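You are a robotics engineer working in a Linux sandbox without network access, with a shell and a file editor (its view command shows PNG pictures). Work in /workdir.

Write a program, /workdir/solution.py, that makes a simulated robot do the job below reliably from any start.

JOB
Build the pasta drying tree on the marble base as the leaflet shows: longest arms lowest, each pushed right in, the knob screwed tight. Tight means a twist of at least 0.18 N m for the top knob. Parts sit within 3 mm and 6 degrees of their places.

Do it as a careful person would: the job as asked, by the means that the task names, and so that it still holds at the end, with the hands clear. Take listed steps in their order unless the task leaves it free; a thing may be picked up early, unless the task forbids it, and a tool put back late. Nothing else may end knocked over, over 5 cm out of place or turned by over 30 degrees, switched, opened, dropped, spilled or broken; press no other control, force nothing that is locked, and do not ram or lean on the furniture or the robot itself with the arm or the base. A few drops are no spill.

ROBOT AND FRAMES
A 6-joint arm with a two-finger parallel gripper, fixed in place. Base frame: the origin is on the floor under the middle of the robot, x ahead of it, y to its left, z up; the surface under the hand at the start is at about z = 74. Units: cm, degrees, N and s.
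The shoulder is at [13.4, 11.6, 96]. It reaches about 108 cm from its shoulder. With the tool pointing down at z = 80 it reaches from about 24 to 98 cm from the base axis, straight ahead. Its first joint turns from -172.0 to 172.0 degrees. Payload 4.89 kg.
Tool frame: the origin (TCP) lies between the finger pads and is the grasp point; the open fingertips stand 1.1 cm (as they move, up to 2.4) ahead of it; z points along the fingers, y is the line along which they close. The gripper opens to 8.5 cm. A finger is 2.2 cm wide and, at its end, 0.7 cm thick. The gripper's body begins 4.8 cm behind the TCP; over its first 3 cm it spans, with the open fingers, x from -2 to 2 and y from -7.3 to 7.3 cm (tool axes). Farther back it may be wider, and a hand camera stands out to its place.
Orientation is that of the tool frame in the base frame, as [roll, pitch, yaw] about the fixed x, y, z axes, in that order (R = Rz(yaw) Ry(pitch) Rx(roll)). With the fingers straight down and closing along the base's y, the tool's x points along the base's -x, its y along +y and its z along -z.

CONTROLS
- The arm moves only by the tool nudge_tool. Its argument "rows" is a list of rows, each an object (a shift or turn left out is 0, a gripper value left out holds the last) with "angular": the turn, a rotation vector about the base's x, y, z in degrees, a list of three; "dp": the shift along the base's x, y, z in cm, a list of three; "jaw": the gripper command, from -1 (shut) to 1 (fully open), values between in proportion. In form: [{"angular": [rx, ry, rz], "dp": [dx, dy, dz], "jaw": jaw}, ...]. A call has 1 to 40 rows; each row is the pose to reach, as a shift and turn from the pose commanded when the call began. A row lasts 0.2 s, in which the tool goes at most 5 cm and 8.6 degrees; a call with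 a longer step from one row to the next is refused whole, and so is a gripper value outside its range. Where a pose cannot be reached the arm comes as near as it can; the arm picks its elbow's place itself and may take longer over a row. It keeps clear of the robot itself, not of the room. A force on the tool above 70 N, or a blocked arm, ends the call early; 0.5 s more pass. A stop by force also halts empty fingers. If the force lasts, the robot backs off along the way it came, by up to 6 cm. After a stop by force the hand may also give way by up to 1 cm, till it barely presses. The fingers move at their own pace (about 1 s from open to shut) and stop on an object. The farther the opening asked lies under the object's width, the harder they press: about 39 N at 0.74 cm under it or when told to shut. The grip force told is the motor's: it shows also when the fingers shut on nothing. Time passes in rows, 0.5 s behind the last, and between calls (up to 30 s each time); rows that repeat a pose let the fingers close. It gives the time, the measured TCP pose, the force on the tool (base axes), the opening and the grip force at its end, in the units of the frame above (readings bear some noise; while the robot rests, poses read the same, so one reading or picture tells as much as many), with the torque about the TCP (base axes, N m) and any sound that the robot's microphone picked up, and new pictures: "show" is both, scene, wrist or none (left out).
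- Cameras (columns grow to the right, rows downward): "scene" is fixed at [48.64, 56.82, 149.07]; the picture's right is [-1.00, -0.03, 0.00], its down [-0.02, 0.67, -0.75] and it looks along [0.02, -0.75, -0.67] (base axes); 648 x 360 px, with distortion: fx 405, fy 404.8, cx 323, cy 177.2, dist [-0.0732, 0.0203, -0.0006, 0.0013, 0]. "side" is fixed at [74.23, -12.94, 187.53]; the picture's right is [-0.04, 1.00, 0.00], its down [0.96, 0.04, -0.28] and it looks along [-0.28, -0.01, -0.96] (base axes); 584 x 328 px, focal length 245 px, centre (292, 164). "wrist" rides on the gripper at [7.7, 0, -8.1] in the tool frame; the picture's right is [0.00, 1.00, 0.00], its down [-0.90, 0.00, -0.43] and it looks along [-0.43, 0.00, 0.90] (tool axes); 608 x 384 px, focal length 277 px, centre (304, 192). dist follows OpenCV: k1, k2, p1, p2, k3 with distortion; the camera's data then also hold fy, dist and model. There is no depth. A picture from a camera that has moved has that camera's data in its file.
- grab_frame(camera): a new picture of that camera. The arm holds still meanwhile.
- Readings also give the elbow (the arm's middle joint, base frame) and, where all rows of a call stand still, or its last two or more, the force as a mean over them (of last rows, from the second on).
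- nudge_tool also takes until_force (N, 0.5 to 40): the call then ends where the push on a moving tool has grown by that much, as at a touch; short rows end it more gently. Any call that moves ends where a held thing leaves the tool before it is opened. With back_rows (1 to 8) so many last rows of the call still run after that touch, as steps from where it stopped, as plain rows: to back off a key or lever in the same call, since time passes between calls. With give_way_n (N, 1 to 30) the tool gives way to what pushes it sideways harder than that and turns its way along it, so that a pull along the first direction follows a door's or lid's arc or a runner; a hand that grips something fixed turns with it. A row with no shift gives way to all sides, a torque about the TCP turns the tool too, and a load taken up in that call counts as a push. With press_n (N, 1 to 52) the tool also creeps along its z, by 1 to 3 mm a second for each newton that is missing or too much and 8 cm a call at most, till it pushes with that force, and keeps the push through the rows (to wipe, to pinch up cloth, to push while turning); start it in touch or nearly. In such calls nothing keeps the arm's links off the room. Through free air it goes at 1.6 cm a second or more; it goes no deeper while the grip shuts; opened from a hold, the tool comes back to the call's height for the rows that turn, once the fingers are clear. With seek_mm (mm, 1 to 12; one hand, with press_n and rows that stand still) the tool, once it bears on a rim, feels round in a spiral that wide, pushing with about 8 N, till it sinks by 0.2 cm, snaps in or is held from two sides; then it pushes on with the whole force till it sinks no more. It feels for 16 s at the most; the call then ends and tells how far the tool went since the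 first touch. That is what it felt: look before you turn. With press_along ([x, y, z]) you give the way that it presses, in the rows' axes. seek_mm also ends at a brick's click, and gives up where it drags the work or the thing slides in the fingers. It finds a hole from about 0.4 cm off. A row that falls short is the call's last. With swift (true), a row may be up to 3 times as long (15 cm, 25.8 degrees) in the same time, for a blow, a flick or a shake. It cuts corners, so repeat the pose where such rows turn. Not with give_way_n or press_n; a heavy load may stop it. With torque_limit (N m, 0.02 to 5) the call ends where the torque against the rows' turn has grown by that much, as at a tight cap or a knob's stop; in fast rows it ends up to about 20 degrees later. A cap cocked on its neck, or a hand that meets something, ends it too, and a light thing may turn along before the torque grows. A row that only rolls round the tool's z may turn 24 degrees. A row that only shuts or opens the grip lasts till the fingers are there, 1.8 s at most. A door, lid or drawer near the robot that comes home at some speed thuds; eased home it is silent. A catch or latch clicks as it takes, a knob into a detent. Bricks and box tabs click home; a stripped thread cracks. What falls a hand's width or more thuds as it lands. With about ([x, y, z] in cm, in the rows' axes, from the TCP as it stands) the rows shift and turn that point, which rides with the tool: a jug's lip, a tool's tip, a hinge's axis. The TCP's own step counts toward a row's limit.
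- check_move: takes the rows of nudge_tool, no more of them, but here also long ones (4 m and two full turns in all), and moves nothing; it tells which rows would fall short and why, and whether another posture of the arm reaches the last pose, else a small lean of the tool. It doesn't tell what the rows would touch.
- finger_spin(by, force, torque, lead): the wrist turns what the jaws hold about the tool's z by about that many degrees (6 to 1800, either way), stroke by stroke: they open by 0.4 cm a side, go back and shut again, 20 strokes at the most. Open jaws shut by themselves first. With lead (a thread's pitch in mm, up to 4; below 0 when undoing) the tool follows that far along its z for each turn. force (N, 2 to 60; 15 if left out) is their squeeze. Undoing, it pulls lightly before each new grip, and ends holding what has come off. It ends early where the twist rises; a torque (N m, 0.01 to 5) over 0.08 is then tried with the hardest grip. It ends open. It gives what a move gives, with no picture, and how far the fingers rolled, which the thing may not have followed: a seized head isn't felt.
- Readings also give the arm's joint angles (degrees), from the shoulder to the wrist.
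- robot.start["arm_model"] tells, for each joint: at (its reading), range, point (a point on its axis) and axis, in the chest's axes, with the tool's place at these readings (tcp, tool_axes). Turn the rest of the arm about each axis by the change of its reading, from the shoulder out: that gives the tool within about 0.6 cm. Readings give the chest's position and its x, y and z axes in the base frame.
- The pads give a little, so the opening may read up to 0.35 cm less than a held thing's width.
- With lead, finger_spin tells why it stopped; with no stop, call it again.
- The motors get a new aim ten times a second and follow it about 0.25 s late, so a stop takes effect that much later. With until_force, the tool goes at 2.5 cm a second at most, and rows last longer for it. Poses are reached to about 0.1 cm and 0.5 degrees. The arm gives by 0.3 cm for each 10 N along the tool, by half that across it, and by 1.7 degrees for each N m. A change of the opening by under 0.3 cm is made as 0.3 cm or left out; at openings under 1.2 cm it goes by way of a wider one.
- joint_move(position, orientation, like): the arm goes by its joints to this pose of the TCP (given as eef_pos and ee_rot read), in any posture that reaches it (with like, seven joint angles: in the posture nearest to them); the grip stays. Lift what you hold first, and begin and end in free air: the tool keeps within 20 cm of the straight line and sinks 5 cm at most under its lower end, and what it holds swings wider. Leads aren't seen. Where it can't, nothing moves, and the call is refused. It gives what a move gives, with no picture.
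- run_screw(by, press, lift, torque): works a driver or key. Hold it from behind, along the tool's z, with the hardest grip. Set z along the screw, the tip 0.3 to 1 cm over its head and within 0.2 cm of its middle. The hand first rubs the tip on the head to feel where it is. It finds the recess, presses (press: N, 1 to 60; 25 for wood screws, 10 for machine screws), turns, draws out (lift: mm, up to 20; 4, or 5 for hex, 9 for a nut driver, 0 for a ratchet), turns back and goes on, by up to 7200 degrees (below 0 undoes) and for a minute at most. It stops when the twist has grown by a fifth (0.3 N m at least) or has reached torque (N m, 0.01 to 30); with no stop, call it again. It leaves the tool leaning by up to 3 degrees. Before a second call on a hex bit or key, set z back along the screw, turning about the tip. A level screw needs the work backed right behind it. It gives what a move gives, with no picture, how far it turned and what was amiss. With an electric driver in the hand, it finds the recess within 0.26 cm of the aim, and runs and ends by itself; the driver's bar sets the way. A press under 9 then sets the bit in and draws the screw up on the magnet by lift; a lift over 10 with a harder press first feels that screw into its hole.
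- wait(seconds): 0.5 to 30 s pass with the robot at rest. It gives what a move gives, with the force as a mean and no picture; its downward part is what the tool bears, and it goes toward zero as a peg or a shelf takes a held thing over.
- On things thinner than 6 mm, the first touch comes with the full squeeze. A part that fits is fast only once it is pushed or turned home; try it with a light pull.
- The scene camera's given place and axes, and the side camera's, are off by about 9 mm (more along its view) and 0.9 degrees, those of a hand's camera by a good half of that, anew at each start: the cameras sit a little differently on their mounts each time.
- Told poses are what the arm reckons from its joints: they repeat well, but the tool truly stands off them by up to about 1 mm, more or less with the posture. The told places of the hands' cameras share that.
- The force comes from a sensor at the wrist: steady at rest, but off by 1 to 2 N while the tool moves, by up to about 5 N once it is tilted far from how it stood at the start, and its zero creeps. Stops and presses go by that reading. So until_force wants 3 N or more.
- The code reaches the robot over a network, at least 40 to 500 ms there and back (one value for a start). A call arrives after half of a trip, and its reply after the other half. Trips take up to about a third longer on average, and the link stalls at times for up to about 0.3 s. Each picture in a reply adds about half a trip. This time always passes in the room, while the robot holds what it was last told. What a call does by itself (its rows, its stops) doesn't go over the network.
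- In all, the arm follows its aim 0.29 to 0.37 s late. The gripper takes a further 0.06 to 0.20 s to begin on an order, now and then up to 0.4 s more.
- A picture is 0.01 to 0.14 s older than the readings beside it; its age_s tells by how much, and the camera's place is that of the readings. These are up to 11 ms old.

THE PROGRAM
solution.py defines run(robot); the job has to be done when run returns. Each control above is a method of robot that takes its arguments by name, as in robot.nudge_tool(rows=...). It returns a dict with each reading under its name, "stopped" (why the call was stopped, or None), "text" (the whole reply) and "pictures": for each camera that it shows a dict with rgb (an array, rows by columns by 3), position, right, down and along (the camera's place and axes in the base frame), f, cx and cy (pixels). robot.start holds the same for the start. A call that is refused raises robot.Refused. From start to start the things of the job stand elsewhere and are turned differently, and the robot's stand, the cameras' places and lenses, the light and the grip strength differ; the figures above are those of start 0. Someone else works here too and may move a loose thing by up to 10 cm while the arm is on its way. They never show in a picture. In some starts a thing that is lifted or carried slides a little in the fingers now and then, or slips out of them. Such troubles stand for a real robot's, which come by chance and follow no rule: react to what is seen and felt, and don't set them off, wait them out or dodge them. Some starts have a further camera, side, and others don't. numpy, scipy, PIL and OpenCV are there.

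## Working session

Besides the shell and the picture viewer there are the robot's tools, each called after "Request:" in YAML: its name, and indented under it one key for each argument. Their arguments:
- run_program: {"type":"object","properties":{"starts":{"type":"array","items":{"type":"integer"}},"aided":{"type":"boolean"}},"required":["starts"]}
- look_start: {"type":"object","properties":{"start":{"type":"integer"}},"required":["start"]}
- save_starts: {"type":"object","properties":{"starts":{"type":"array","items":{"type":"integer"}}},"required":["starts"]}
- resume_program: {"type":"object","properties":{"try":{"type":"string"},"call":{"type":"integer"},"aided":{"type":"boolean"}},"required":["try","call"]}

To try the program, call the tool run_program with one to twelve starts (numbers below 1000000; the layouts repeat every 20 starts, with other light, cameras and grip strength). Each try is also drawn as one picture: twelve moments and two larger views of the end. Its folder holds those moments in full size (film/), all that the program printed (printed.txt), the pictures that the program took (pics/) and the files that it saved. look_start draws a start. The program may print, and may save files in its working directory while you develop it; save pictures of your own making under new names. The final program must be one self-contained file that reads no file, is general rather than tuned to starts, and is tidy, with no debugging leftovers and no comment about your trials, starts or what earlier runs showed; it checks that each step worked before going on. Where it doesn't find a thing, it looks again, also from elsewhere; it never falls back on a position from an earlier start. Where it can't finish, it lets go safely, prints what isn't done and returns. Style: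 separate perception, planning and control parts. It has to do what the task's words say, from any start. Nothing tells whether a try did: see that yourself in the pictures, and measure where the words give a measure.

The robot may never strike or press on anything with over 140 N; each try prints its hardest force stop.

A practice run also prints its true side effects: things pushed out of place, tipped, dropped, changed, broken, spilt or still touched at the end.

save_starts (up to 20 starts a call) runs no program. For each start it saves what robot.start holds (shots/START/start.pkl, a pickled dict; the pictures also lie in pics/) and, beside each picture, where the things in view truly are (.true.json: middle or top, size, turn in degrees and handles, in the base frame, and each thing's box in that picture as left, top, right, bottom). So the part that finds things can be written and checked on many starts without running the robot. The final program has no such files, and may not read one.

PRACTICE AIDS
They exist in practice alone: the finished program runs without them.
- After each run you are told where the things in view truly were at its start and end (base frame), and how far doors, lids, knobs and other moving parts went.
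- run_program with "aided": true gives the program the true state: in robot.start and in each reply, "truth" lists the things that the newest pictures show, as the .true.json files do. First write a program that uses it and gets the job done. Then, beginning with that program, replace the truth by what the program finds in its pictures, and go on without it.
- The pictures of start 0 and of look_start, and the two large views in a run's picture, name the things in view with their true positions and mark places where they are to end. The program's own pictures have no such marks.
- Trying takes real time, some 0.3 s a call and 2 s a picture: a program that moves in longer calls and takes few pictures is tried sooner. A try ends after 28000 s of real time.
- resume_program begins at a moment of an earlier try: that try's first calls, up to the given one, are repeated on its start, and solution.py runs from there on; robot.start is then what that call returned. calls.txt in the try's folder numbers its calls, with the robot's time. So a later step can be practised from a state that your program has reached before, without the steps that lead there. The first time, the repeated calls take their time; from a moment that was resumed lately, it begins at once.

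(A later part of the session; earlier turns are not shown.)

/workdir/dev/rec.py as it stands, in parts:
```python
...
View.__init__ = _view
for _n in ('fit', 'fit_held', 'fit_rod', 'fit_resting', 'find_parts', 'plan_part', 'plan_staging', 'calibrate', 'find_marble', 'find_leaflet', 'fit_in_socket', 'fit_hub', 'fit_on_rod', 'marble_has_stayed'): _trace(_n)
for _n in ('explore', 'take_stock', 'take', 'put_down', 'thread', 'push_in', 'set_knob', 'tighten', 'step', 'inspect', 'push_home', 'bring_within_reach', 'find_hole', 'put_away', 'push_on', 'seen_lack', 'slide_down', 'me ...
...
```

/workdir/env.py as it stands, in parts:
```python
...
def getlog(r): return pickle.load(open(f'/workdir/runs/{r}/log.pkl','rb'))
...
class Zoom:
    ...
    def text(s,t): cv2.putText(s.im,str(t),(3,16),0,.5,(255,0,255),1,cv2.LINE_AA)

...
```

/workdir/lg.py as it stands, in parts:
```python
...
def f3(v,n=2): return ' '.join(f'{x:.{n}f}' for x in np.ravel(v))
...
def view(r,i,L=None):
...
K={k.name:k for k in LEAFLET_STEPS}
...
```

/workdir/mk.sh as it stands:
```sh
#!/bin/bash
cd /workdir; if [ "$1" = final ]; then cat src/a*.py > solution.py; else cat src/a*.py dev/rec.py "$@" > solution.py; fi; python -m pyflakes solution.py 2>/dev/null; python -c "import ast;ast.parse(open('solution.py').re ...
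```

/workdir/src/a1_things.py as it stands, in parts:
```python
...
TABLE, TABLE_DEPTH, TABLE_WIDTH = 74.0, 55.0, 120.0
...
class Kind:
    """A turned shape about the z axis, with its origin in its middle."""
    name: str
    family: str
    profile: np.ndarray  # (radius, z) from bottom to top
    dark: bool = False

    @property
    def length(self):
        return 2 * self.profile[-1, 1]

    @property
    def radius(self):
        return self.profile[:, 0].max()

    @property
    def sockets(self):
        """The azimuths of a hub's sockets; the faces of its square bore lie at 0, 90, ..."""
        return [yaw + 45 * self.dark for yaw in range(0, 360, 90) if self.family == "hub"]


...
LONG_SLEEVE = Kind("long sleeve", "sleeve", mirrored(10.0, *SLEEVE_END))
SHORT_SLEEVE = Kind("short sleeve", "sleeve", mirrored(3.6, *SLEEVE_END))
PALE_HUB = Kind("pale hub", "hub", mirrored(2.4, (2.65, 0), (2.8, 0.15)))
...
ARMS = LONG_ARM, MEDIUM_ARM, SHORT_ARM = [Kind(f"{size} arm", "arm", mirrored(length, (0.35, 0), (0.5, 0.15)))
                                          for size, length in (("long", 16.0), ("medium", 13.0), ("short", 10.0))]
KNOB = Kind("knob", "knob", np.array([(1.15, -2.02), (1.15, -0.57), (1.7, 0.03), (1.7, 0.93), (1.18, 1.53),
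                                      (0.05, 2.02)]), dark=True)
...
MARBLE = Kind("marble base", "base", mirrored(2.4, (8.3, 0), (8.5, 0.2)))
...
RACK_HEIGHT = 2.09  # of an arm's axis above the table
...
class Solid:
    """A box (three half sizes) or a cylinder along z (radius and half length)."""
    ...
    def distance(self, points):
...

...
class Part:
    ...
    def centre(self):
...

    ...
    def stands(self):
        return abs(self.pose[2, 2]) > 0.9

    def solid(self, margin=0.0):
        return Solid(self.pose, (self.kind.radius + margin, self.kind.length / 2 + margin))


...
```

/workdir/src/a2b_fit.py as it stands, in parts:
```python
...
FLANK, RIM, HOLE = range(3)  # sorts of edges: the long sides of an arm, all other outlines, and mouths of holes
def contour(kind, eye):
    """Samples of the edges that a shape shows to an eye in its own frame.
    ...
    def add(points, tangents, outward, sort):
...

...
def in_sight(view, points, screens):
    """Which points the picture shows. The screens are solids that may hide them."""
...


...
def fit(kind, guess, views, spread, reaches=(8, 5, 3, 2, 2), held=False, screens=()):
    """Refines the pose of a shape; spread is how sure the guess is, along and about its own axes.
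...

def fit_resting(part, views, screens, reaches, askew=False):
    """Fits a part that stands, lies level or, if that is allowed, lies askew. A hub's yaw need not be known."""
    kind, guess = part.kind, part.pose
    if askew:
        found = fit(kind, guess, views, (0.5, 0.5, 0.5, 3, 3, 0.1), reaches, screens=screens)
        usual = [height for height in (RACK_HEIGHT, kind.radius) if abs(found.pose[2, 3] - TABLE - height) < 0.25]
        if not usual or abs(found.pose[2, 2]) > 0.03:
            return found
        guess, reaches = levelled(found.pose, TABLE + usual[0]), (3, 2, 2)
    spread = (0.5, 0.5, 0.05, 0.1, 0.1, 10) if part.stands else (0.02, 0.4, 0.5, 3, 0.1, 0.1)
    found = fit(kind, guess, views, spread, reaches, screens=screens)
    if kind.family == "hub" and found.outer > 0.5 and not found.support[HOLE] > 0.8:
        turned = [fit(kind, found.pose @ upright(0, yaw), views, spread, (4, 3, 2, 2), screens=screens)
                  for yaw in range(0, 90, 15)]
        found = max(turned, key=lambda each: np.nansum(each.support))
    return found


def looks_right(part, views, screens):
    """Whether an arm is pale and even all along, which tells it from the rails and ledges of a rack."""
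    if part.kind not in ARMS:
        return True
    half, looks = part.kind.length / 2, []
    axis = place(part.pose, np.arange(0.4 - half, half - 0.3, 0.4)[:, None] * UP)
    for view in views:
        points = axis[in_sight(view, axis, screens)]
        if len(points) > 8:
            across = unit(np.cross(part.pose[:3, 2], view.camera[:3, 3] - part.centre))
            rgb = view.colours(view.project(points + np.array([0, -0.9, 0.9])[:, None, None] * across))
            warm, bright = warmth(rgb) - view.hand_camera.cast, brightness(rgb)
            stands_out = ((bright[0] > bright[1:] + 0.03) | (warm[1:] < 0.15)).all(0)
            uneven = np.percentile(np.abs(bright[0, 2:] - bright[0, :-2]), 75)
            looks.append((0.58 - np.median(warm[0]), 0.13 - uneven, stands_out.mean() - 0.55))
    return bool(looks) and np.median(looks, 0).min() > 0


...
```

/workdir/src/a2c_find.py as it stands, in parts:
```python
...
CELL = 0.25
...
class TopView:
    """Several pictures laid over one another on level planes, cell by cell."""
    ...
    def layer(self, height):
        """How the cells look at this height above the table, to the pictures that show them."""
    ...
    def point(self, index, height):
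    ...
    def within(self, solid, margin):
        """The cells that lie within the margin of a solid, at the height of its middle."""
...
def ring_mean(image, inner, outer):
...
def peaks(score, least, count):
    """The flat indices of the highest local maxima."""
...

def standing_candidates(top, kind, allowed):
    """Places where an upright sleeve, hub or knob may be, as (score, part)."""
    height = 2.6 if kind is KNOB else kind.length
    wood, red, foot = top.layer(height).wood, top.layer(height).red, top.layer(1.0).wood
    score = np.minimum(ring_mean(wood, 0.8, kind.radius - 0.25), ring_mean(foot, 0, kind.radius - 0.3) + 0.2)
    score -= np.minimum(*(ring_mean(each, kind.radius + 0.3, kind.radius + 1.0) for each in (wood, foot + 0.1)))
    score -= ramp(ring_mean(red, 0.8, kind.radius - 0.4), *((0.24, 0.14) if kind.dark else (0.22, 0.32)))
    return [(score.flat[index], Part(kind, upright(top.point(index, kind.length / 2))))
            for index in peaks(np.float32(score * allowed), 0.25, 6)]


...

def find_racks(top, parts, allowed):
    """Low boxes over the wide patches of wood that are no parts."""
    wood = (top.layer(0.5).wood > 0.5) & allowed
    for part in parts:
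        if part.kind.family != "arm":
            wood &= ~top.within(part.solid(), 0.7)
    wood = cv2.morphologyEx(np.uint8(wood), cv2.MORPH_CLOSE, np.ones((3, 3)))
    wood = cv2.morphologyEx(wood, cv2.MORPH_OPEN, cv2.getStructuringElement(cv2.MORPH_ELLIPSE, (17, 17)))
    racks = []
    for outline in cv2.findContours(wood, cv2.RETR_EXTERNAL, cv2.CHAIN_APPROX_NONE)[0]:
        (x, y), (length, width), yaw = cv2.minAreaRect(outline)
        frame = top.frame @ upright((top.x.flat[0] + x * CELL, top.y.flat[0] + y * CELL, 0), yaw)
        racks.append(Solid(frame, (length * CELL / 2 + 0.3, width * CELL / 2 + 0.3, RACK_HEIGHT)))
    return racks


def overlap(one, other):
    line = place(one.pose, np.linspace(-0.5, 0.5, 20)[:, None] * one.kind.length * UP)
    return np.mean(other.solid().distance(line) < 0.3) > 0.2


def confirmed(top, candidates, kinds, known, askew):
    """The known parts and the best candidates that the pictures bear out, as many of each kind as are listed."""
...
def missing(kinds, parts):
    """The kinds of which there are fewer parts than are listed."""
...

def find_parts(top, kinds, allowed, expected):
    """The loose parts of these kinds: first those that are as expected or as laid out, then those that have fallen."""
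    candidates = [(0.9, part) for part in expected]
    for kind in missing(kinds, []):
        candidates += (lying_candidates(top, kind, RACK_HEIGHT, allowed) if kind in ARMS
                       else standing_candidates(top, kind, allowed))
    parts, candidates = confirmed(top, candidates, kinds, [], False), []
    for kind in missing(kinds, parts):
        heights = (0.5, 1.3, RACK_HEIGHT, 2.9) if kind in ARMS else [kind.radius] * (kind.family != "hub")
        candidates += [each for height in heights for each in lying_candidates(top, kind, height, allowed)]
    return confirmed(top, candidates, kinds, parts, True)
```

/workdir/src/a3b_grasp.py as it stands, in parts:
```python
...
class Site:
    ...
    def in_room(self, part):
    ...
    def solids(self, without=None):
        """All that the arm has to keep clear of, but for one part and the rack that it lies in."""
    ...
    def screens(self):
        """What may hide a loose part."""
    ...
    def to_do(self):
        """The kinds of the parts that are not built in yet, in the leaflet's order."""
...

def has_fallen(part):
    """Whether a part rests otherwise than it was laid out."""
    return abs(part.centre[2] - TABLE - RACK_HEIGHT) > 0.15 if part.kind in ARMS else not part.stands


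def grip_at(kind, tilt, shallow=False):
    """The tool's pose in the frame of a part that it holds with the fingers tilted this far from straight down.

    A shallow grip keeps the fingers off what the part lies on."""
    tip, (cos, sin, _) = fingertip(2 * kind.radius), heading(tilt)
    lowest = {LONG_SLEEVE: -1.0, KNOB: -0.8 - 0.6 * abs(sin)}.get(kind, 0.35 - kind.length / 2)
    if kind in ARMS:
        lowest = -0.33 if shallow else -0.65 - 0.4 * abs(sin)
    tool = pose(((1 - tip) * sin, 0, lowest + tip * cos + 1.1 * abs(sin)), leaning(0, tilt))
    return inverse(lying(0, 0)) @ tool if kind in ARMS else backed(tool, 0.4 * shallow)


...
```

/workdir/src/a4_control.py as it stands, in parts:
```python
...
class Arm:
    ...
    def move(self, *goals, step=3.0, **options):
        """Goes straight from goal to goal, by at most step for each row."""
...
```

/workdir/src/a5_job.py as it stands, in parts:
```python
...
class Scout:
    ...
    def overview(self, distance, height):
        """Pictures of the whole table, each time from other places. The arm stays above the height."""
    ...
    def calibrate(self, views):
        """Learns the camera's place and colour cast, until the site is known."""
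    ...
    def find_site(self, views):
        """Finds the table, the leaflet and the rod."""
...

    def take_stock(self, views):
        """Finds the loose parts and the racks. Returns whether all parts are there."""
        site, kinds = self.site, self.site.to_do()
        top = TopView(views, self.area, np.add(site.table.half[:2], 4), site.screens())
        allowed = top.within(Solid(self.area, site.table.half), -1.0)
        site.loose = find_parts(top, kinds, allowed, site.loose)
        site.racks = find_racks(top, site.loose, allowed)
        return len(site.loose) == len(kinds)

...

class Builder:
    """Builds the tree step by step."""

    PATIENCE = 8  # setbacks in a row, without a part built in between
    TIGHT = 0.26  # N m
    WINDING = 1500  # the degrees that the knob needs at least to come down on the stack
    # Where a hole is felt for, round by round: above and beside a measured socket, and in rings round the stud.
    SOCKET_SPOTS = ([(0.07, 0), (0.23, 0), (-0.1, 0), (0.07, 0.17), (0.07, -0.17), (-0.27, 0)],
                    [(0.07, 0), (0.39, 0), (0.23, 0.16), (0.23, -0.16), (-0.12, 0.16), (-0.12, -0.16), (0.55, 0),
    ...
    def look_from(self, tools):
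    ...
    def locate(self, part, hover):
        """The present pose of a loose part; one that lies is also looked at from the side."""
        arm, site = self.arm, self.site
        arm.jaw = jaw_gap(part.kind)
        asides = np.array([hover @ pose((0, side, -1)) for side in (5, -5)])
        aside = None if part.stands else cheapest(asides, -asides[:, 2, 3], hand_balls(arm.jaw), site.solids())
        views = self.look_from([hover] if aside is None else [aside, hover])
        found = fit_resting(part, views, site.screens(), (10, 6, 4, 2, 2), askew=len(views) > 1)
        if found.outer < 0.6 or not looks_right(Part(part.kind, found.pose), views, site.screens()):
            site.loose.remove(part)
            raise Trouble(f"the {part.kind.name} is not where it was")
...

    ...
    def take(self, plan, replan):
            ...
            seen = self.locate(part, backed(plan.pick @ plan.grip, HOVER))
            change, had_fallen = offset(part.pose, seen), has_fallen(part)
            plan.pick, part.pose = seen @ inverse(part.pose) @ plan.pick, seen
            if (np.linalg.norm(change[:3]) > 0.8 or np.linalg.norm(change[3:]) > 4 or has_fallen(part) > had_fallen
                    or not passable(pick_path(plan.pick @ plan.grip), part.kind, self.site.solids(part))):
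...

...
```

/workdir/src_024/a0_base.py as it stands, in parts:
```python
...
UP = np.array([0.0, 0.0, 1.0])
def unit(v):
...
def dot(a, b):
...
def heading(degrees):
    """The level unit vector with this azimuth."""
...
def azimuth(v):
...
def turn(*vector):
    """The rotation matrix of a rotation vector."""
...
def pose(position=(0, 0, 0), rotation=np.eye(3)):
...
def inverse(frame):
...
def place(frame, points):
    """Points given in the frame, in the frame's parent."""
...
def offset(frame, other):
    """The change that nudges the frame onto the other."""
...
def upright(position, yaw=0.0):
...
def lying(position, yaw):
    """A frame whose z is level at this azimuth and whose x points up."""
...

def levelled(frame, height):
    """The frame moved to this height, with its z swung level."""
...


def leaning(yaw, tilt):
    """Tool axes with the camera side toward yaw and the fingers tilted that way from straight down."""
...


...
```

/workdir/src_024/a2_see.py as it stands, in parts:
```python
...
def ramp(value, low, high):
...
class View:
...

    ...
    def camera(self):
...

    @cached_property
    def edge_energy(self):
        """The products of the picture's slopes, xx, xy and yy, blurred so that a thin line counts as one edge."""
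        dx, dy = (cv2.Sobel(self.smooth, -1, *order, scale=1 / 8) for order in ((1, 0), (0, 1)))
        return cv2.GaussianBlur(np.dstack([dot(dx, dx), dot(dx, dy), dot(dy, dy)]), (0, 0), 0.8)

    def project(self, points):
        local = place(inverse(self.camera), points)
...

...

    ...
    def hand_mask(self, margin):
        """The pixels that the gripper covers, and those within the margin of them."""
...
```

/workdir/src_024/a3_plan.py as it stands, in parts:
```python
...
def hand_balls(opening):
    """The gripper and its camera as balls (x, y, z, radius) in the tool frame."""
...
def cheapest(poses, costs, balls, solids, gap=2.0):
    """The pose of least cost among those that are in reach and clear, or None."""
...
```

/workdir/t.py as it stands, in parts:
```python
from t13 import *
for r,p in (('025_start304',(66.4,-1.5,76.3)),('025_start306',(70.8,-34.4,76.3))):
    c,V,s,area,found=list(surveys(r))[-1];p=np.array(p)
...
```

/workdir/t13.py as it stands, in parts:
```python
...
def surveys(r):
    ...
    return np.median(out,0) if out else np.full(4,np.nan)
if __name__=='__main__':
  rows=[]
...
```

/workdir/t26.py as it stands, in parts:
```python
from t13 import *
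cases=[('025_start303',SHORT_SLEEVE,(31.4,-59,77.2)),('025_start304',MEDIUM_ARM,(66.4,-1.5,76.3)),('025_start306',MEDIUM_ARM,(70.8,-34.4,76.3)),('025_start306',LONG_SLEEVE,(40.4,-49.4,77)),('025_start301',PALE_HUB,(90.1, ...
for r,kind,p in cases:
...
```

```bash
cd /workdir && cat > t27.py <<'EOF'
from t13 import *
def edge_scores(view, points, tangents, shifts):
    pixels = view.project(points)
    x, y = unit(view.project(points + 0.01 * tangents) - pixels + 1e-9).T
    energy = cv2.remap(view.edge_energy, np.float32(pixels + shifts[:, None]), None, cv2.INTER_LINEAR)
    return np.log1p(np.maximum(dot(energy, np.c_[y * y, -2 * x * y, x * x]), 0) / 30).mean(1)
def edge_scores2(view, points, tangents, shifts):
    pixels = view.project(points)
    x, y = unit(view.project(points + 0.01 * tangents) - pixels + 1e-9).T
    if not hasattr(view,'dirs'):
        e=cv2.GaussianBlur(view.edge_energy,(0,0),.8);tr=e[...,0]+e[...,2]
        view.dirs=np.float32(np.dstack([e[...,2]-e[...,0],-4*e[...,1]])/(tr[...,None]+40))
    d = cv2.remap(view.dirs, np.float32(pixels + shifts[:, None]), None, cv2.INTER_LINEAR)
    return np.einsum('spk,pk->s',d,np.float32(np.c_[x*x-y*y,x*y]))/len(x)
def tumbled(top,kind,allowed,known,fn):
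    least=min(kind.radius,kind.length/2)
    seeds=[]
    for h in least+np.arange(-.1,max(kind.radius,kind.length/2)-least+2.7,.5):
        wood=ring_mean(top.layer(h).wood,0,1.0)
        cells=top.cells(h)[::2,::2][((wood>.6)&allowed)[::2,::2]]
        seeds.append(cells)
    seeds=np.vstack(seeds)
    for p in known: seeds=seeds[p.solid().distance(seeds)>.7]
    tiles=np.unique(np.floor(seeds[:,:2]/10),axis=0,return_inverse=True)[1]
    step=10 if kind is LONG_SLEEVE else 20
    axes=[(yaw,tilt) for tilt in range(0,181 if kind is KNOB else 91,step) for yaw in np.linspace(0,360,int(360*np.sin(np.radians(tilt))/step)+1,endpoint=False)]
    out=[]
    for tile in range(tiles.max()+1):
        S=seeds[tiles==tile];mid=S.mean(0)
        V=[v for v in top.views if in_sight(v,mid[None],top.screens)[0]]
        V=sorted(V,key=lambda v:np.linalg.norm(v.camera[:3,3]-mid))[:5]
        if len(V)<2: continue
        sh=[v.project(S)-v.project(mid) for v in V]
        frames=[pose(mid,turn(0,0,yaw)@turn(0,tilt,0)) for yaw,tilt in axes];T=[]
        for f in frames:
            tot=0
            for v,s in zip(V,sh):
                c=contour(kind,place(inverse(f),v.camera[:3,3]));c=c[c[:,9]!=HOLE]
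                tot=tot+fn(v,place(f,c[:,:3]),c[:,3:6]@f[:3,:3].T,s)
            T.append(tot/len(V))
        T=np.array(T)
        for i in np.argsort(-T.max(1))[:3]: out.append((T[i].max(),Part(kind,pose(S[T[i].argmax()],frames[i][:3,:3]))))
    return sorted(out,key=lambda e:-e[0]),len(seeds),tiles.max()+1
if __name__=='__main__':
  cases=[('025_start303',SHORT_SLEEVE,(31.4,-59,77.2)),('025_start306',LONG_SLEEVE,(40.4,-49.4,77)),('025_start301',PALE_HUB,(90.1,-16.1,76.8)),('025_start301',SHORT_SLEEVE,(58.9,-36.1,78.2)),('025_start303',LONG_SLEEVE,(51.1,-56.5,81.4)),('024_start214',KNOB,None)]
  for r,kind,p in cases:
    SV=list(surveys(r));c,V,s,area,found=SV[-1] if p else [x for x in SV if x[0]>451][1]
    top=TopView(V,area,np.add(s.table.half[:2],4),s.screens());allowed=top.within(Solid(area,s.table.half),-1.0)
    t=time.time();C,n,nt=tumbled(top,kind,allowed,found,edge_scores2);print(r,kind.name,len(V),n,nt,'%.0fs'%(time.time()-t))
    for sc,q in C[:6]:
        f=fit(kind,q.pose,V,(.5,.5,.5,6,6,.1),(6,4,3,2),screens=top.screens)
        print('   %.2f'%sc,f3(q.centre,1),'->',f3(f.pose[:3,3],1),f3(f.pose[:3,2]),f3(f.support[1:]),p and '%.1f'%np.linalg.norm(f.pose[:3,3]-p),flush=True)
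EOF
python t27.py
```

```text
025_start303 short sleeve 16 5871 32 9s
   0.48 31.1 -59.1 76.9 -> 31.4 -58.9 77.1 0.39 0.68 0.62 0.76 0.90 0.1
   0.48 31.1 -59.1 76.9 -> 31.4 -58.9 77.2 0.39 0.67 0.63 0.72 0.95 0.1
   0.45 78.7 -27.4 75.4 -> 78.3 -27.1 74.7 -0.78 -0.38 0.50 0.42 0.00 56.8
   0.44 27.6 -64.7 75.9 -> 27.7 -64.7 75.9 0.88 -0.24 0.40 0.50 0.32 6.9
   0.44 31.1 -59.1 77.4 -> 31.1 -59.3 76.7 -0.37 -0.89 0.26 0.43 0.08 0.6
   0.44 61.1 -34.5 77.4 -> 60.7 -34.6 76.8 -0.64 -0.04 0.76 0.40 0.01 38.2
025_start306 long sleeve 16 14267 40 52s
   0.59 40.6 -49.4 77.4 -> 40.3 -49.3 76.9 0.75 0.58 0.32 0.93 1.00 0.1
   0.59 39.9 -49.4 76.9 -> 40.3 -49.3 76.9 0.75 0.58 0.31 0.94 1.00 0.1
   0.58 40.6 -49.4 77.4 -> 40.3 -49.3 76.9 0.75 0.58 0.32 0.94 1.00 0.1
   0.55 40.3 -49.0 76.9 -> 40.3 -49.3 76.9 0.75 0.58 0.31 0.93 1.00 0.1
   0.54 33.8 -63.8 75.9 -> 33.6 -63.8 76.1 0.76 -0.64 0.10 0.54 0.00 15.9
   0.53 40.6 -50.1 78.4 -> 40.4 -49.5 77.3 0.75 0.53 0.40 0.81 0.54 0.4
025_start301 pale hub 16 9259 36 14s
   0.62 90.2 -16.2 77.1 -> 90.1 -16.1 76.8 -0.31 -0.95 -0.00 1.00 0.05 0.0
   0.61 90.2 -16.2 76.6 -> 90.1 -16.1 76.8 0.31 0.95 0.00 1.00 0.06 0.0
   0.61 35.3 -66.7 78.6 -> 35.0 -66.7 78.1 0.28 0.96 0.08 0.57 0.20 74.8
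   0.60 89.8 -15.9 76.6 -> 90.1 -16.1 76.8 0.31 0.95 0.00 1.00 0.06 0.0
   0.56 76.0 -9.9 75.6 -> 75.9 -10.0 76.2 0.73 0.62 0.28 0.52 0.41 15.4
   0.56 90.2 -16.2 77.1 -> 90.1 -16.1 77.2 -0.26 -0.82 0.51 0.51 0.29 0.4
025_start301 short sleeve 16 6832 33 12s
   0.54 78.8 -5.6 75.9 -> 78.7 -5.8 76.3 0.64 0.55 0.54 0.55 0.04 36.2
   0.50 76.4 -10.3 76.4 -> 76.4 -10.4 76.5 0.63 -0.67 0.39 0.53 0.09 31.1
   0.49 58.8 -35.8 77.9 -> 58.8 -36.1 78.2 0.00 0.02 1.00 0.87 1.00 0.1
   0.47 78.8 -5.6 75.4 -> 78.6 -5.8 75.9 0.71 0.61 0.36 0.52 0.00 36.2
   0.44 37.7 -64.2 78.4 -> 38.1 -64.4 78.9 0.23 0.94 0.27 0.48 0.25 35.1
   0.44 35.6 -63.5 75.9 -> 35.7 -63.8 76.3 0.80 -0.32 0.50 0.45 0.21 36.2
025_start303 long sleeve 16 12207 44 51s
   0.50 25.2 -63.0 75.9 -> 25.6 -63.2 76.0 -0.79 0.57 0.21 0.39 nan 26.9
   0.49 25.2 -63.0 75.9 -> 25.5 -63.3 76.5 0.80 -0.59 0.14 0.48 0.00 26.9
   0.49 26.9 -60.5 75.9 -> 26.9 -60.9 76.6 0.89 -0.44 0.12 0.40 0.04 25.0
   0.48 93.2 -23.4 76.4 -> 93.1 -23.5 76.4 0.55 -0.80 0.22 0.40 nan 53.6
   0.48 89.6 -24.1 76.9 -> 89.6 -24.0 77.1 0.47 -0.75 0.46 0.45 0.29 50.5
   0.46 88.9 -22.7 75.9 -> 88.8 -22.7 76.1 0.54 -0.83 0.14 0.47 nan 50.9
024_start214 knob 16 7891 29 28s
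   0.34 44.8 -35.2 76.1 -> 45.0 -34.8 75.6 -0.74 0.66 0.16 0.40 nan None
   0.30 36.6 -41.8 75.6 -> 36.8 -42.2 76.0 0.84 0.06 0.54 0.48 nan None
   0.29 35.9 -42.5 76.1 -> 36.0 -42.3 76.4 0.62 -0.60 -0.50 0.19 nan None
   0.29 33.1 -45.4 76.1 -> 33.1 -45.5 76.3 -0.73 0.66 0.16 0.20 nan None
   0.27 42.7 -35.9 76.6 -> 42.3 -35.5 76.6 0.82 -0.57 -0.03 0.17 nan None
   0.27 86.7 -5.7 75.6 -> 86.9 -5.5 74.6 -0.84 0.52 0.17 0.26 nan None
```

```bash
cd /workdir && cat > t25.py <<'EOF'
from t13 import *
ims=[]
for r,p,k in [('024_start214',(44,-35,76),1),('025_start303',(51.1,-56.5,81.4),-1)]:
    SV=list(surveys(r));c,V,s,area,found=SV[-1] if k<0 else [x for x in SV if x[0]>451][1];p=np.array(p)
    ok=[v for v in V if 40<v.project(p)[0]<570 and 40<v.project(p)[1]<340]
    ok.sort(key=lambda v:np.linalg.norm(v.camera[:3,3]-p))
    print(r,c,len(V),len(ok))
    for v in (ok*2)[:4]:
        z=Zoom(v,v.project(p),156,120,2);z.text(r[-3:]);ims.append(z.im)
cv2.imwrite('v/a.png',np.vstack([np.hstack(ims[i:i+4]) for i in range(0,8,4)])[...,::-1])
EOF
python t25.py
```

```text
024_start214 486 16 9
025_start303 131 16 5
```

View /workdir/v/a.png

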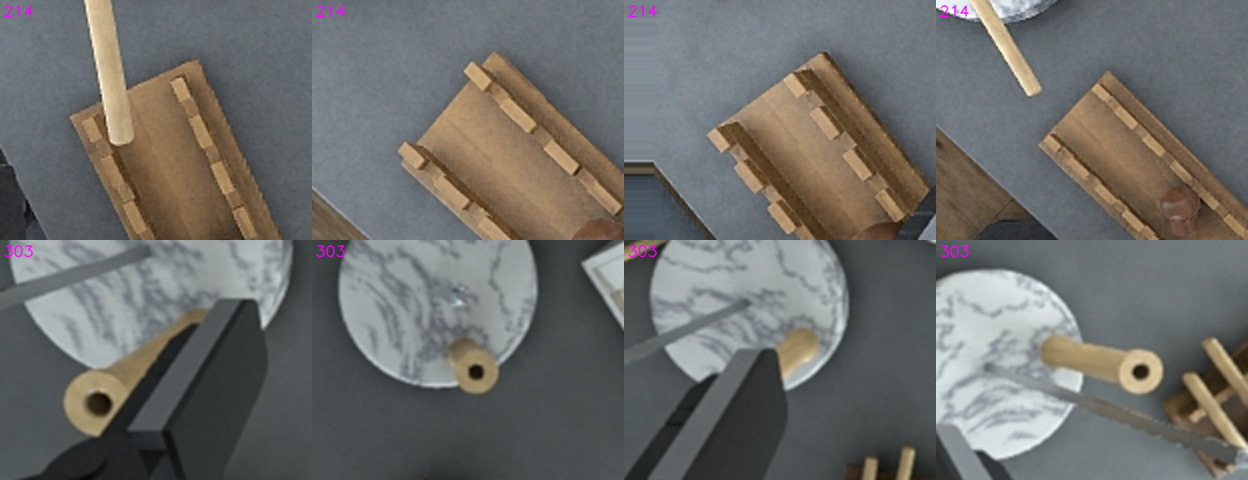

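```bash
cd /workdir && cat > t.py <<'EOF'
from t13 import *
ims=[]
for r,k in (('024_start214',None),('025_start306',-1),('025_start303',-1),('025_start313',-1)):
    SV=list(surveys(r));c,V,s,area,found=SV[-1] if k else [x for x in SV if x[0]>451][1]
    top=TopView(V,area,np.add(s.table.half[:2],4),s.screens());l=top.layer(2.0)
    ims.append(np.hstack([np.uint8(255*ramp(l.red,0,.6)*(l.wood>.5)),np.uint8(255*ramp(l.bright,-.8,1.2)*(l.wood>.5))]).transpose().copy())
    if not k:
        m=ring_mean(l.red*(l.wood>.5),0,1.2);i=m.argmax();print(top.point(i,2),m.max())
ims=[cv2.applyColorMap(i,cv2.COLORMAP_TURBO) for i in ims]
cv2.imwrite('v/a.png',np.vstack([np.hstack(ims[:2]),np.hstack(ims[2:])]))
EOF
python t.py
```

```text
[ 37.502 -42.375  76.   ] 0.34052944
```

View /workdir/v/a.png

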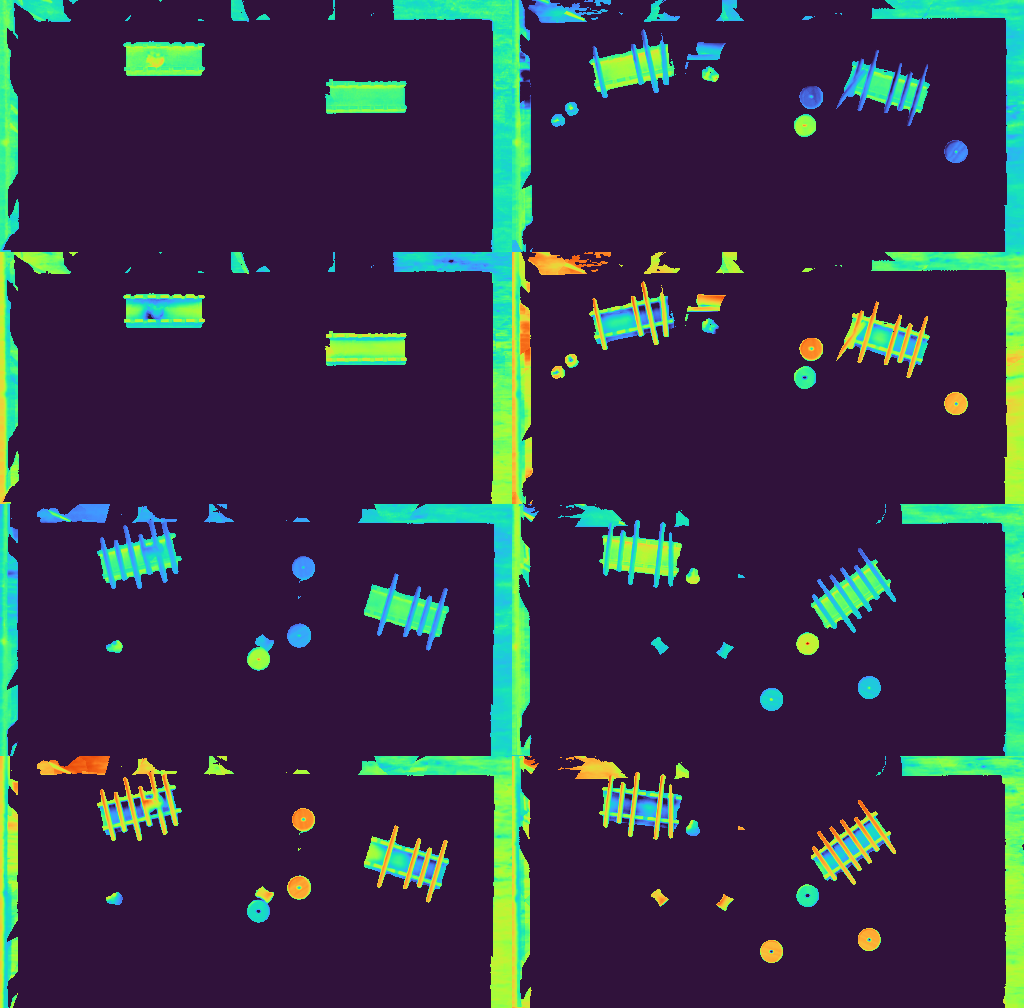

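```bash
cd /workdir && cat > ed.py <<'EOF'
def sub(path, old, new):
    path='/workdir/'+path;s=open(path).read(); assert s.count(old)==1, (path, old[:60], s.count(old)); open(path,'w').write(s.replace(old,new))
def between(path, a, b, new):
    path='/workdir/'+path;s=open(path).read(); i=s.index(a); j=s.index(b,i) if b else len(s); open(path,'w').write(s[:i]+new+s[j:])
B,T,S,F,R,C,P,G,A,J=('src/'+n+'.py' for n in 'a0_base a1_things a2_see a2b_fit a2bb_rod a2c_find a3_plan a3b_grasp a4_control a5_job'.split())
EOF
python - <<'EOF'
from ed import *
between(B,'def levelled(','def leaning(','''def swung(frame, axis, height):
    """The frame moved to this height, with its z swung onto an axis that is close to it."""
    return pose((*frame[:2, 3], height), turn(*np.degrees(np.cross(frame[:3, 2], unit(axis)))) @ frame[:3, :3])


def levelled(frame, height):
    return swung(frame, frame[:3, 2] * (1, 1, 0), height)


''')
sub(T,'''    def solid(self, margin=0.0):''','''    @property
    def has_fallen(self):
        """Whether it rests otherwise than it was laid out."""
        if self.kind in ARMS:
            return abs(self.centre[2] - TABLE - RACK_HEIGHT) > 0.15
        return abs(self.centre[2] - TABLE - self.kind.length / 2) > 0.4 or not self.stands

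    def solid(self, margin=0.0):''')
sub(T,'''        return abs(self.pose[2, 2]) > 0.9''','''        return abs(self.pose[2, 2]) > 0.997''')
between(G,'def has_fallen(','def grip_at(','')
sub(G,'has_fallen(part)','part.has_fallen')
sub(J,'offset(part.pose, seen), has_fallen(part)','offset(part.pose, seen), part.has_fallen')
sub(J,'has_fallen(part) > had_fallen','part.has_fallen > had_fallen')
sub(J,'''        """The present pose of a loose part; one that lies is also looked at from the side."""''','''        """The present pose of a loose part; one that lies or has fallen is also looked at from the side."""''')
sub(J,'''        aside = None if part.stands else cheapest(asides, -asides[:, 2, 3], hand_balls(arm.jaw), site.solids())
        views = self.look_from([hover] if aside is None else [aside, hover])
''','''        aside = cheapest(asides, -asides[:, 2, 3], hand_balls(arm.jaw), site.solids())
        views = self.look_from([hover] if aside is None or part.stands and not part.has_fallen else [aside, hover])
''')
between(F,'def fit_resting(','def looks_right(','''def settled(part):
    """The pose set exactly upright, or level for an arm, on what it rests on; None if it isn't close to such a one."""
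    kind, axis = part.kind, part.pose[:3, 2]
    if kind in ARMS and abs(axis[2]) < 0.03:
        heights, axis = (RACK_HEIGHT, kind.radius, kind.radius + MARBLE.length), axis * (1, 1, 0)
    else:
        heights, axis = (kind.length / 2, kind.length / 2 + MARBLE.length) * int(part.stands), axis * UP
    return next((swung(part.pose, axis, TABLE + height) for height in heights
                 if abs(part.centre[2] - TABLE - height) < 0.25), None)


def fit_resting(part, views, screens, reaches, askew=False):
    """Fits a part at the height and slope given or, if that is allowed, askew. A hub's yaw need not be known."""
    kind, guess = part.kind, part.pose
    spread = (0.5, 0.5, 0.05, 0.1, 0.1, 10) if kind not in ARMS else (0.02, 0.4, 0.5, 3, 0.1, 0.1)
    if askew:
        free = (0.5, 0.5, 0.5, 3, 3, spread[5])
        found = fit(kind, guess, views, free, reaches, screens=screens)
        guess, reaches = settled(Part(kind, found.pose)), (3, 2, 2)
        if guess is None:
            guess, spread = found.pose, free
    found = fit(kind, guess, views, spread, reaches, screens=screens)
    if kind.family == "hub" and found.outer > 0.5 and not found.support[HOLE] > 0.8:
        turned = [fit(kind, found.pose @ upright(0, yaw), views, spread, (4, 3, 2, 2), screens=screens)
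                  for yaw in range(0, 90, 15)]
        found = max(turned, key=lambda each: np.nansum(each.support))
    return found


''')
sub(S,'''    def project(self, points):''','''    @cached_property
    def edge_ways(self):
        """Which way the edges run, as the cosine and sine of twice their angle; shorter if faint, 0 on the hand."""
        xx, xy, yy = np.moveaxis(cv2.GaussianBlur(self.edge_energy, (0, 0), 0.8), -1, 0)
        return np.dstack([yy - xx, -2 * xy]) / (xx + yy + 40)[..., None] * ~self.hand_mask(4)[..., None]

    def project(self, points):''')
between(C,'def standing_candidates(','def find_racks(','''def wrong_colour(kind, layer):
    """From 0 to 1, how badly the wood round each cell suits a sleeve, hub or knob of this kind."""
    return ramp(ring_mean(layer.red, 0.8, kind.radius - 0.4), *((0.24, 0.14) if kind.dark else (0.22, 0.32)))


def standing_candidates(top, kind, allowed):
    """Places where a sleeve, hub or knob may stand on the table, as (score, part)."""
    head, foot = top.layer(2.6 if kind is KNOB else kind.length), top.layer(1.0)
    score = np.minimum(ring_mean(head.wood, 0.8, kind.radius - 0.25), ring_mean(foot.wood, 0, kind.radius - 0.3) + 0.2)
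    around = [ring_mean(wood, kind.radius + 0.3, kind.radius + 1.0) for wood in (head.wood, foot.wood + 0.1)]
    score -= np.minimum(*around) + wrong_colour(kind, head)
    return [(score.flat[index], Part(kind, upright(top.point(index, kind.length / 2))))
            for index in peaks(np.float32(score * allowed), 0.25, 6)]


def lying_candidates(top, kind, height, allowed):
    """Places where a level arm may have its axis at this height, as (score, part)."""
    layer = top.layer(height)
    body, looks = layer.wood * ramp(layer.warm, 0.75, 0.6), np.dstack([layer.bright, layer.warm])
    rows, columns = np.indices(body.shape, np.float32)
    steps = np.arange(-kind.length / 2 - 1.4, kind.length / 2 + 1.5, 0.1)
    best, yaws = np.zeros((2, *body.shape), np.float32)
    for yaw in np.arange(0, 180, 2.0):
        along, across = heading(yaw)[:2] / CELL, heading(yaw + 90)[:2] * (kind.radius + 0.4) / CELL
        flanks = [cv2.remap(looks, np.float32(columns + side * across[0]), np.float32(rows + side * across[1]),
                            cv2.INTER_LINEAR) for side in (-1, 1)]
        brighter, warmer = np.moveaxis(looks - flanks, -1, 0)
        ridge = np.float32(body * ramp((brighter + 0.7 * np.abs(warmer)).min(0), 0.0, 0.25) - 0.45)
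        kernel, cells = np.zeros((81, 81), np.float32), np.rint(40 + steps[:, None] * along).astype(int)
        np.add.at(kernel, (cells[:, 1], cells[:, 0]), np.where(np.abs(steps) < kind.length / 2, 0.1, -0.1))
        score = cv2.filter2D(ridge, -1, kernel) / (0.55 * kind.length + 1.26)
        yaws[score > best] = yaw + azimuth(top.frame[:3, 0])
        best = np.maximum(best, score)
    return [(best.flat[index], Part(kind, lying(top.point(index, height), yaws.flat[index])))
            for index in peaks(best * allowed, 0.3, 20)]


def outline_scores(view, kind, frame, shifts):
    """How well the picture's edges run along the outline of a shape, for each shift in pixels."""
    samples = contour(kind, place(inverse(frame), view.camera[:3, 3]))
    points, tangents, _ = np.split(samples[samples[:, 9] != HOLE], (3, 6), 1)
    pixels = view.project(place(frame, points))
    x, y = unit(view.project(place(frame, points + 0.01 * tangents)) - pixels + 1e-9).T
    ways = cv2.remap(view.edge_ways, np.float32(pixels + shifts[:, None]), None, cv2.INTER_LINEAR)
    return dot(ways, np.float32(np.c_[x * x - y * y, 2 * x * y])).mean(1)


def tumbled_candidates(top, kind, allowed, known):
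    """Poses in which a sleeve, hub or knob may rest anyhow, as (score, part).

    Its outline is tried with every slope, tile by tile, wherever there is wood that is no known part."""
    low, high = sorted((kind.radius, kind.length / 2))
    middles = np.vstack([top.cells(height)[::2, ::2][wood[::2, ::2] > 0.5]
                         for height in np.arange(low - 0.1, high + 2.7, 0.5) for layer in [top.layer(height)]
                         for wood in [(ring_mean(layer.wood, 0, 1.0) - wrong_colour(kind, layer) / 2) * allowed]])
    for part in known:
        middles = middles[part.solid().distance(middles) > 0.7]
    step = 10 if high > 3 else 20
    slopes = [upright(0, yaw)[:3, :3] @ turn(0, tilt, 0) for tilt in range(0, 181 if kind is KNOB else 101, step)
              for yaw in np.linspace(0, 360, int(360 * heading(tilt)[1] / step) + 1, endpoint=False)]
    found, tiles = [], np.floor(middles[:, :2] / 10) @ (1, 100)
    for tile in np.unique(tiles):
        here = middles[tiles == tile]
        middle = here.mean(0)
        views = [view for view in top.views if in_sight(view, here[::len(here) // 20 + 1], top.screens).mean() > 0.6]
        if len(views) > 1:
            scores = np.mean([[outline_scores(view, kind, pose(middle, slope), shifts) for slope in slopes]
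                              for view in views for shifts in [view.project(here) - view.project(middle)]], 0)
            found += [(scores[i].max(), Part(kind, pose(here[scores[i].argmax()], slopes[i])))
                      for i in np.argsort(-scores.max(1))[:3]]
    return sorted(found, key=lambda each: -each[0])[:30]


''')
sub(C,"distance(line) < 0.3) > 0.2","distance(line) < 0.05) > 0.2")
between(C,'def find_parts(',None,'''def find_parts(top, kinds, allowed, expected):
    """The loose parts of these kinds that are as expected or as laid out."""
    candidates = [(0.9, part) for part in expected]
    for kind in missing(kinds, []):
        candidates += (lying_candidates(top, kind, RACK_HEIGHT, allowed) if kind in ARMS
                       else standing_candidates(top, kind, allowed))
    return confirmed(top, candidates, kinds, [], False)


def find_fallen(top, kinds, allowed, known):
    """The known parts, and those of the others that are found in any pose."""
    candidates = []
    for kind in missing(kinds, known):
        if kind not in ARMS:
            candidates += tumbled_candidates(top, kind, allowed, known)
            continue
        for height, slope in product((0.5, 1.3, RACK_HEIGHT, 2.9), (0, 14, -14)):
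            candidates += [(score, Part(kind, part.pose @ pose(0, turn(0, slope, 0))))
                           for score, part in lying_candidates(top, kind, height, allowed)]
    return confirmed(top, candidates, kinds, known, True)
''')
between(J,'    def take_stock(','class Builder','''    def take_stock(self, views, thorough):
        """Finds the racks and the loose parts, if thorough also fallen ones. Returns whether all parts are there."""
        site, kinds = self.site, self.site.to_do()
        top = TopView(views, self.area, np.add(site.table.half[:2], 4), site.screens())
        allowed = top.within(Solid(self.area, site.table.half), -1.0)
        site.loose = find_parts(top, kinds, allowed, site.loose)
        if thorough:
            site.loose = find_fallen(top, kinds, allowed, site.loose)
        site.racks = find_racks(top, site.loose, allowed)
        return len(site.loose) == len(kinds)

    def explore(self):
        """Finds everything anew, with a second, closer round of pictures if a part is missing."""
        if not self.rounds:
            self.arm.move(self.home)
        views = self.overview(50, 29)
        self.calibrate(views)
        self.find_site(views)
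        if not self.take_stock(views, thorough=False):
            self.take_stock(views + self.overview(36, 13), thorough=True)


''')
sub('dev/rec.py',"'find_parts', 'plan_part'","'find_parts', 'find_fallen', 'plan_part'")
EOF
./mk.sh; cat > t28.py <<'EOF'
from t13 import *
for r in sys.argv[1:]:
    L=getlog(r);SV=list(surveys(r));c,V,s,area,old=SV[-1] if r[:3]=='025' else [x for x in SV if x[0]>451][1]
    t=time.time();top=TopView(V,area,np.add(s.table.half[:2],4),s.screens());allowed=top.within(Solid(area,s.table.half),-1.0)
    kinds=s.to_do();first=find_parts(top,kinds,allowed,s.loose);found=find_fallen(top,kinds,allowed,first)
    print('==',r,len(V),len(first),'missing',[k.name for k in missing(kinds,found)],'%.0fs'%(time.time()-t))
    seen={}
    for v in V:
        for t in L[v.call][2].get('truth',[]): seen[(t['name'],tuple(np.round(t['centre'],0)))]=t
    for t in seen.values():
        if t['name'] not in K or t['centre'][2]>85: continue
        k=K[t['name']];d=min([np.linalg.norm(p.centre-t['centre']) for p in found+[s.in_room(b) for b in s.built] if p.kind is k] or [99])
        if d>.4: print('   true',t['name'],f3(t['centre'],1),'nearest %.1f'%d)
    for p in found[len(first):]:
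        d=min([np.linalg.norm(p.centre-t['centre']) for t in seen.values() if t['name']==p.kind.name] or [99])
        print('   found',p.kind.name,f3(p.centre,1),'axis',f3(p.pose[:3,2]),'%.1f'%d,f3(fit_resting(p,V,top.screens,(2,)).support),flush=True)
    pickle.dump([(p.kind.name,p.pose) for p in found],open(f'runs/{r}/found.pkl','wb'))
EOF
(python t28.py 025_start300 025_start301 025_start303 025_start304 024_start214 > /tmp/o1 2>&1 &  python t28.py 025_start306 025_start308 025_start311 025_start313 > /tmp/o2 2>&1; wait); cat /tmp/o1 /tmp/o2
```

```text
Still running in the background as job /tmp/bash_jobs.1000/7dd3768e21d0 (pid 17937).
```

```bash
cat /tmp/o1 /tmp/o2; top -bn1 | head -12
```

```text
== 025_start300 16 10 missing [] 99s
   found short arm 66.4 -5.1 74.5 axis 0.94 -0.35 -0.00 0.0 1.00 0.95 nan
   found medium arm 50.9 -9.3 74.5 axis -0.28 0.96 0.00 0.1 0.93 0.99 nan
   found knob 41.4 -25.3 75.6 axis 0.73 -0.63 0.27 99.0 nan 0.88 nan
== 025_start301 16 11 missing [] 157s
   found short arm 57.4 -39.1 74.5 axis 0.95 -0.32 -0.00 29.7 0.97 0.98 nan
   found pale hub 90.1 -16.1 76.8 axis 0.31 0.95 0.00 0.0 nan 1.00 0.95
   found short sleeve 48.6 -47.9 75.4 axis 0.95 0.31 -0.02 0.1 nan 0.97 1.00
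   found knob 53.1 -50.1 75.5 axis -0.90 -0.25 0.34 99.0 nan 0.94 nan
   found short sleeve 58.8 -36.1 78.2 axis 0.00 0.00 1.00 0.1 nan 0.85 1.00
   found medium arm 86.5 -6.4 76.1 axis 0.85 -0.46 -0.25 0.0 0.93 0.92 nan
== 025_start303 16 13 missing [] 214s
   found short arm 64.1 -45.1 74.5 axis -0.08 1.00 0.00 0.1 0.98 0.79 nan
   found short sleeve 66.8 -55.0 75.4 axis 0.97 0.22 -0.03 0.0 nan 0.92 0.86
   found long sleeve 51.1 -56.5 81.4 axis -0.00 0.00 1.00 0.0 nan 0.92 0.99
   found medium arm 67.2 -41.3 74.5 axis 0.86 -0.51 0.00 0.0 0.95 0.75 nan
   found knob 41.4 -82.4 75.6 axis 0.52 0.84 0.18 99.0 nan 0.89 nan
   found short sleeve 31.4 -59.0 77.2 axis 0.39 0.69 0.61 0.0 nan 0.71 0.92
== 025_start304 16 15 missing [] 68s
   found medium arm 66.4 -1.5 76.2 axis -0.60 0.76 0.24 0.1 0.87 0.95 nan
   found short sleeve 43.1 -30.4 78.2 axis 0.00 0.00 1.00 0.1 nan 0.92 1.00
== 024_start214 16 0 missing ['knob'] 44s
== 025_start306 16 14 missing [] 231s
   found long arm 39.5 -61.0 74.5 axis -0.56 0.83 -0.00 0.0 0.98 0.90 nan
   found short arm 39.2 -52.7 75.4 axis 0.73 0.66 0.18 38.2 0.89 0.89 nan
   found long sleeve 40.3 -49.3 76.9 axis 0.75 0.58 0.31 0.1 nan 0.94 1.00
   found medium arm 70.8 -34.4 76.3 axis -0.18 0.94 0.28 0.1 0.93 0.84 nan
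   found knob 43.4 -55.1 75.7 axis -0.95 -0.25 -0.20 99.0 nan 0.92 nan
== 025_start308 16 11 missing [] 100s
   found long arm 70.5 -17.6 74.5 axis -0.57 0.82 -0.00 0.1 1.00 0.92 nan
   found short arm 24.5 -57.8 76.5 axis 0.75 -0.59 0.30 67.9 0.96 0.90 nan
   found knob 56.1 -47.2 75.6 axis 0.56 0.79 0.27 99.0 nan 0.83 nan
== 025_start311 16 13 missing [] 136s
   found long arm 72.7 -22.9 74.5 axis 0.87 -0.49 -0.00 0.0 0.99 0.95 nan
   found medium arm 70.2 -28.1 76.9 axis 1.00 -0.07 -0.00 0.1 0.98 0.91 nan
   found short sleeve 75.8 -33.9 75.4 axis 0.47 0.88 0.00 0.1 nan 1.00 1.00
   found knob 70.3 -43.4 75.6 axis -0.93 0.16 0.34 99.0 nan 0.95 nan
top - 17:56:27 up  8:37,  0 users,  load average: 2.08, 2.17, 1.54
Tasks: 83 total, 2 running, 81 sleep, 0 d-sleep, 0 stopped, 0 zombie
%Cpu(s): 46.5 us,  9.3 sy,  0.0 ni, 41.9 id,  0.0 wa,  0.0 hi,  2.3 si,  0.0 st 
MiB Mem :   3984.7 total,   2815.4 free,    873.5 used,    535.7 buff/cache     
MiB Swap:      0.0 total,      0.0 free,      0.0 used.   3111.3 avail Mem 

  PID USER      PR  NI    VIRT    RES    SHR S  %CPU  %MEM     TIME+ COMMAND
17948 agent     20   0 1051140 583652  56788 R 114.1  14.3   9:59.33 python3.13
    1 root      10 -10   66300  14248   9960 S   0.0   0.3   2:33.82 process_a+
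    2 root      20   0       0      0      0 S   0.0   0.0   0:00.00 kthreadd
    3 root      20   0       0      0      0 S   0.0   0.0   0:00.00 pool_work+
    4 root       0 -20       0      0      0 I   0.0   0.0   0:00.00 kworker/R+
```

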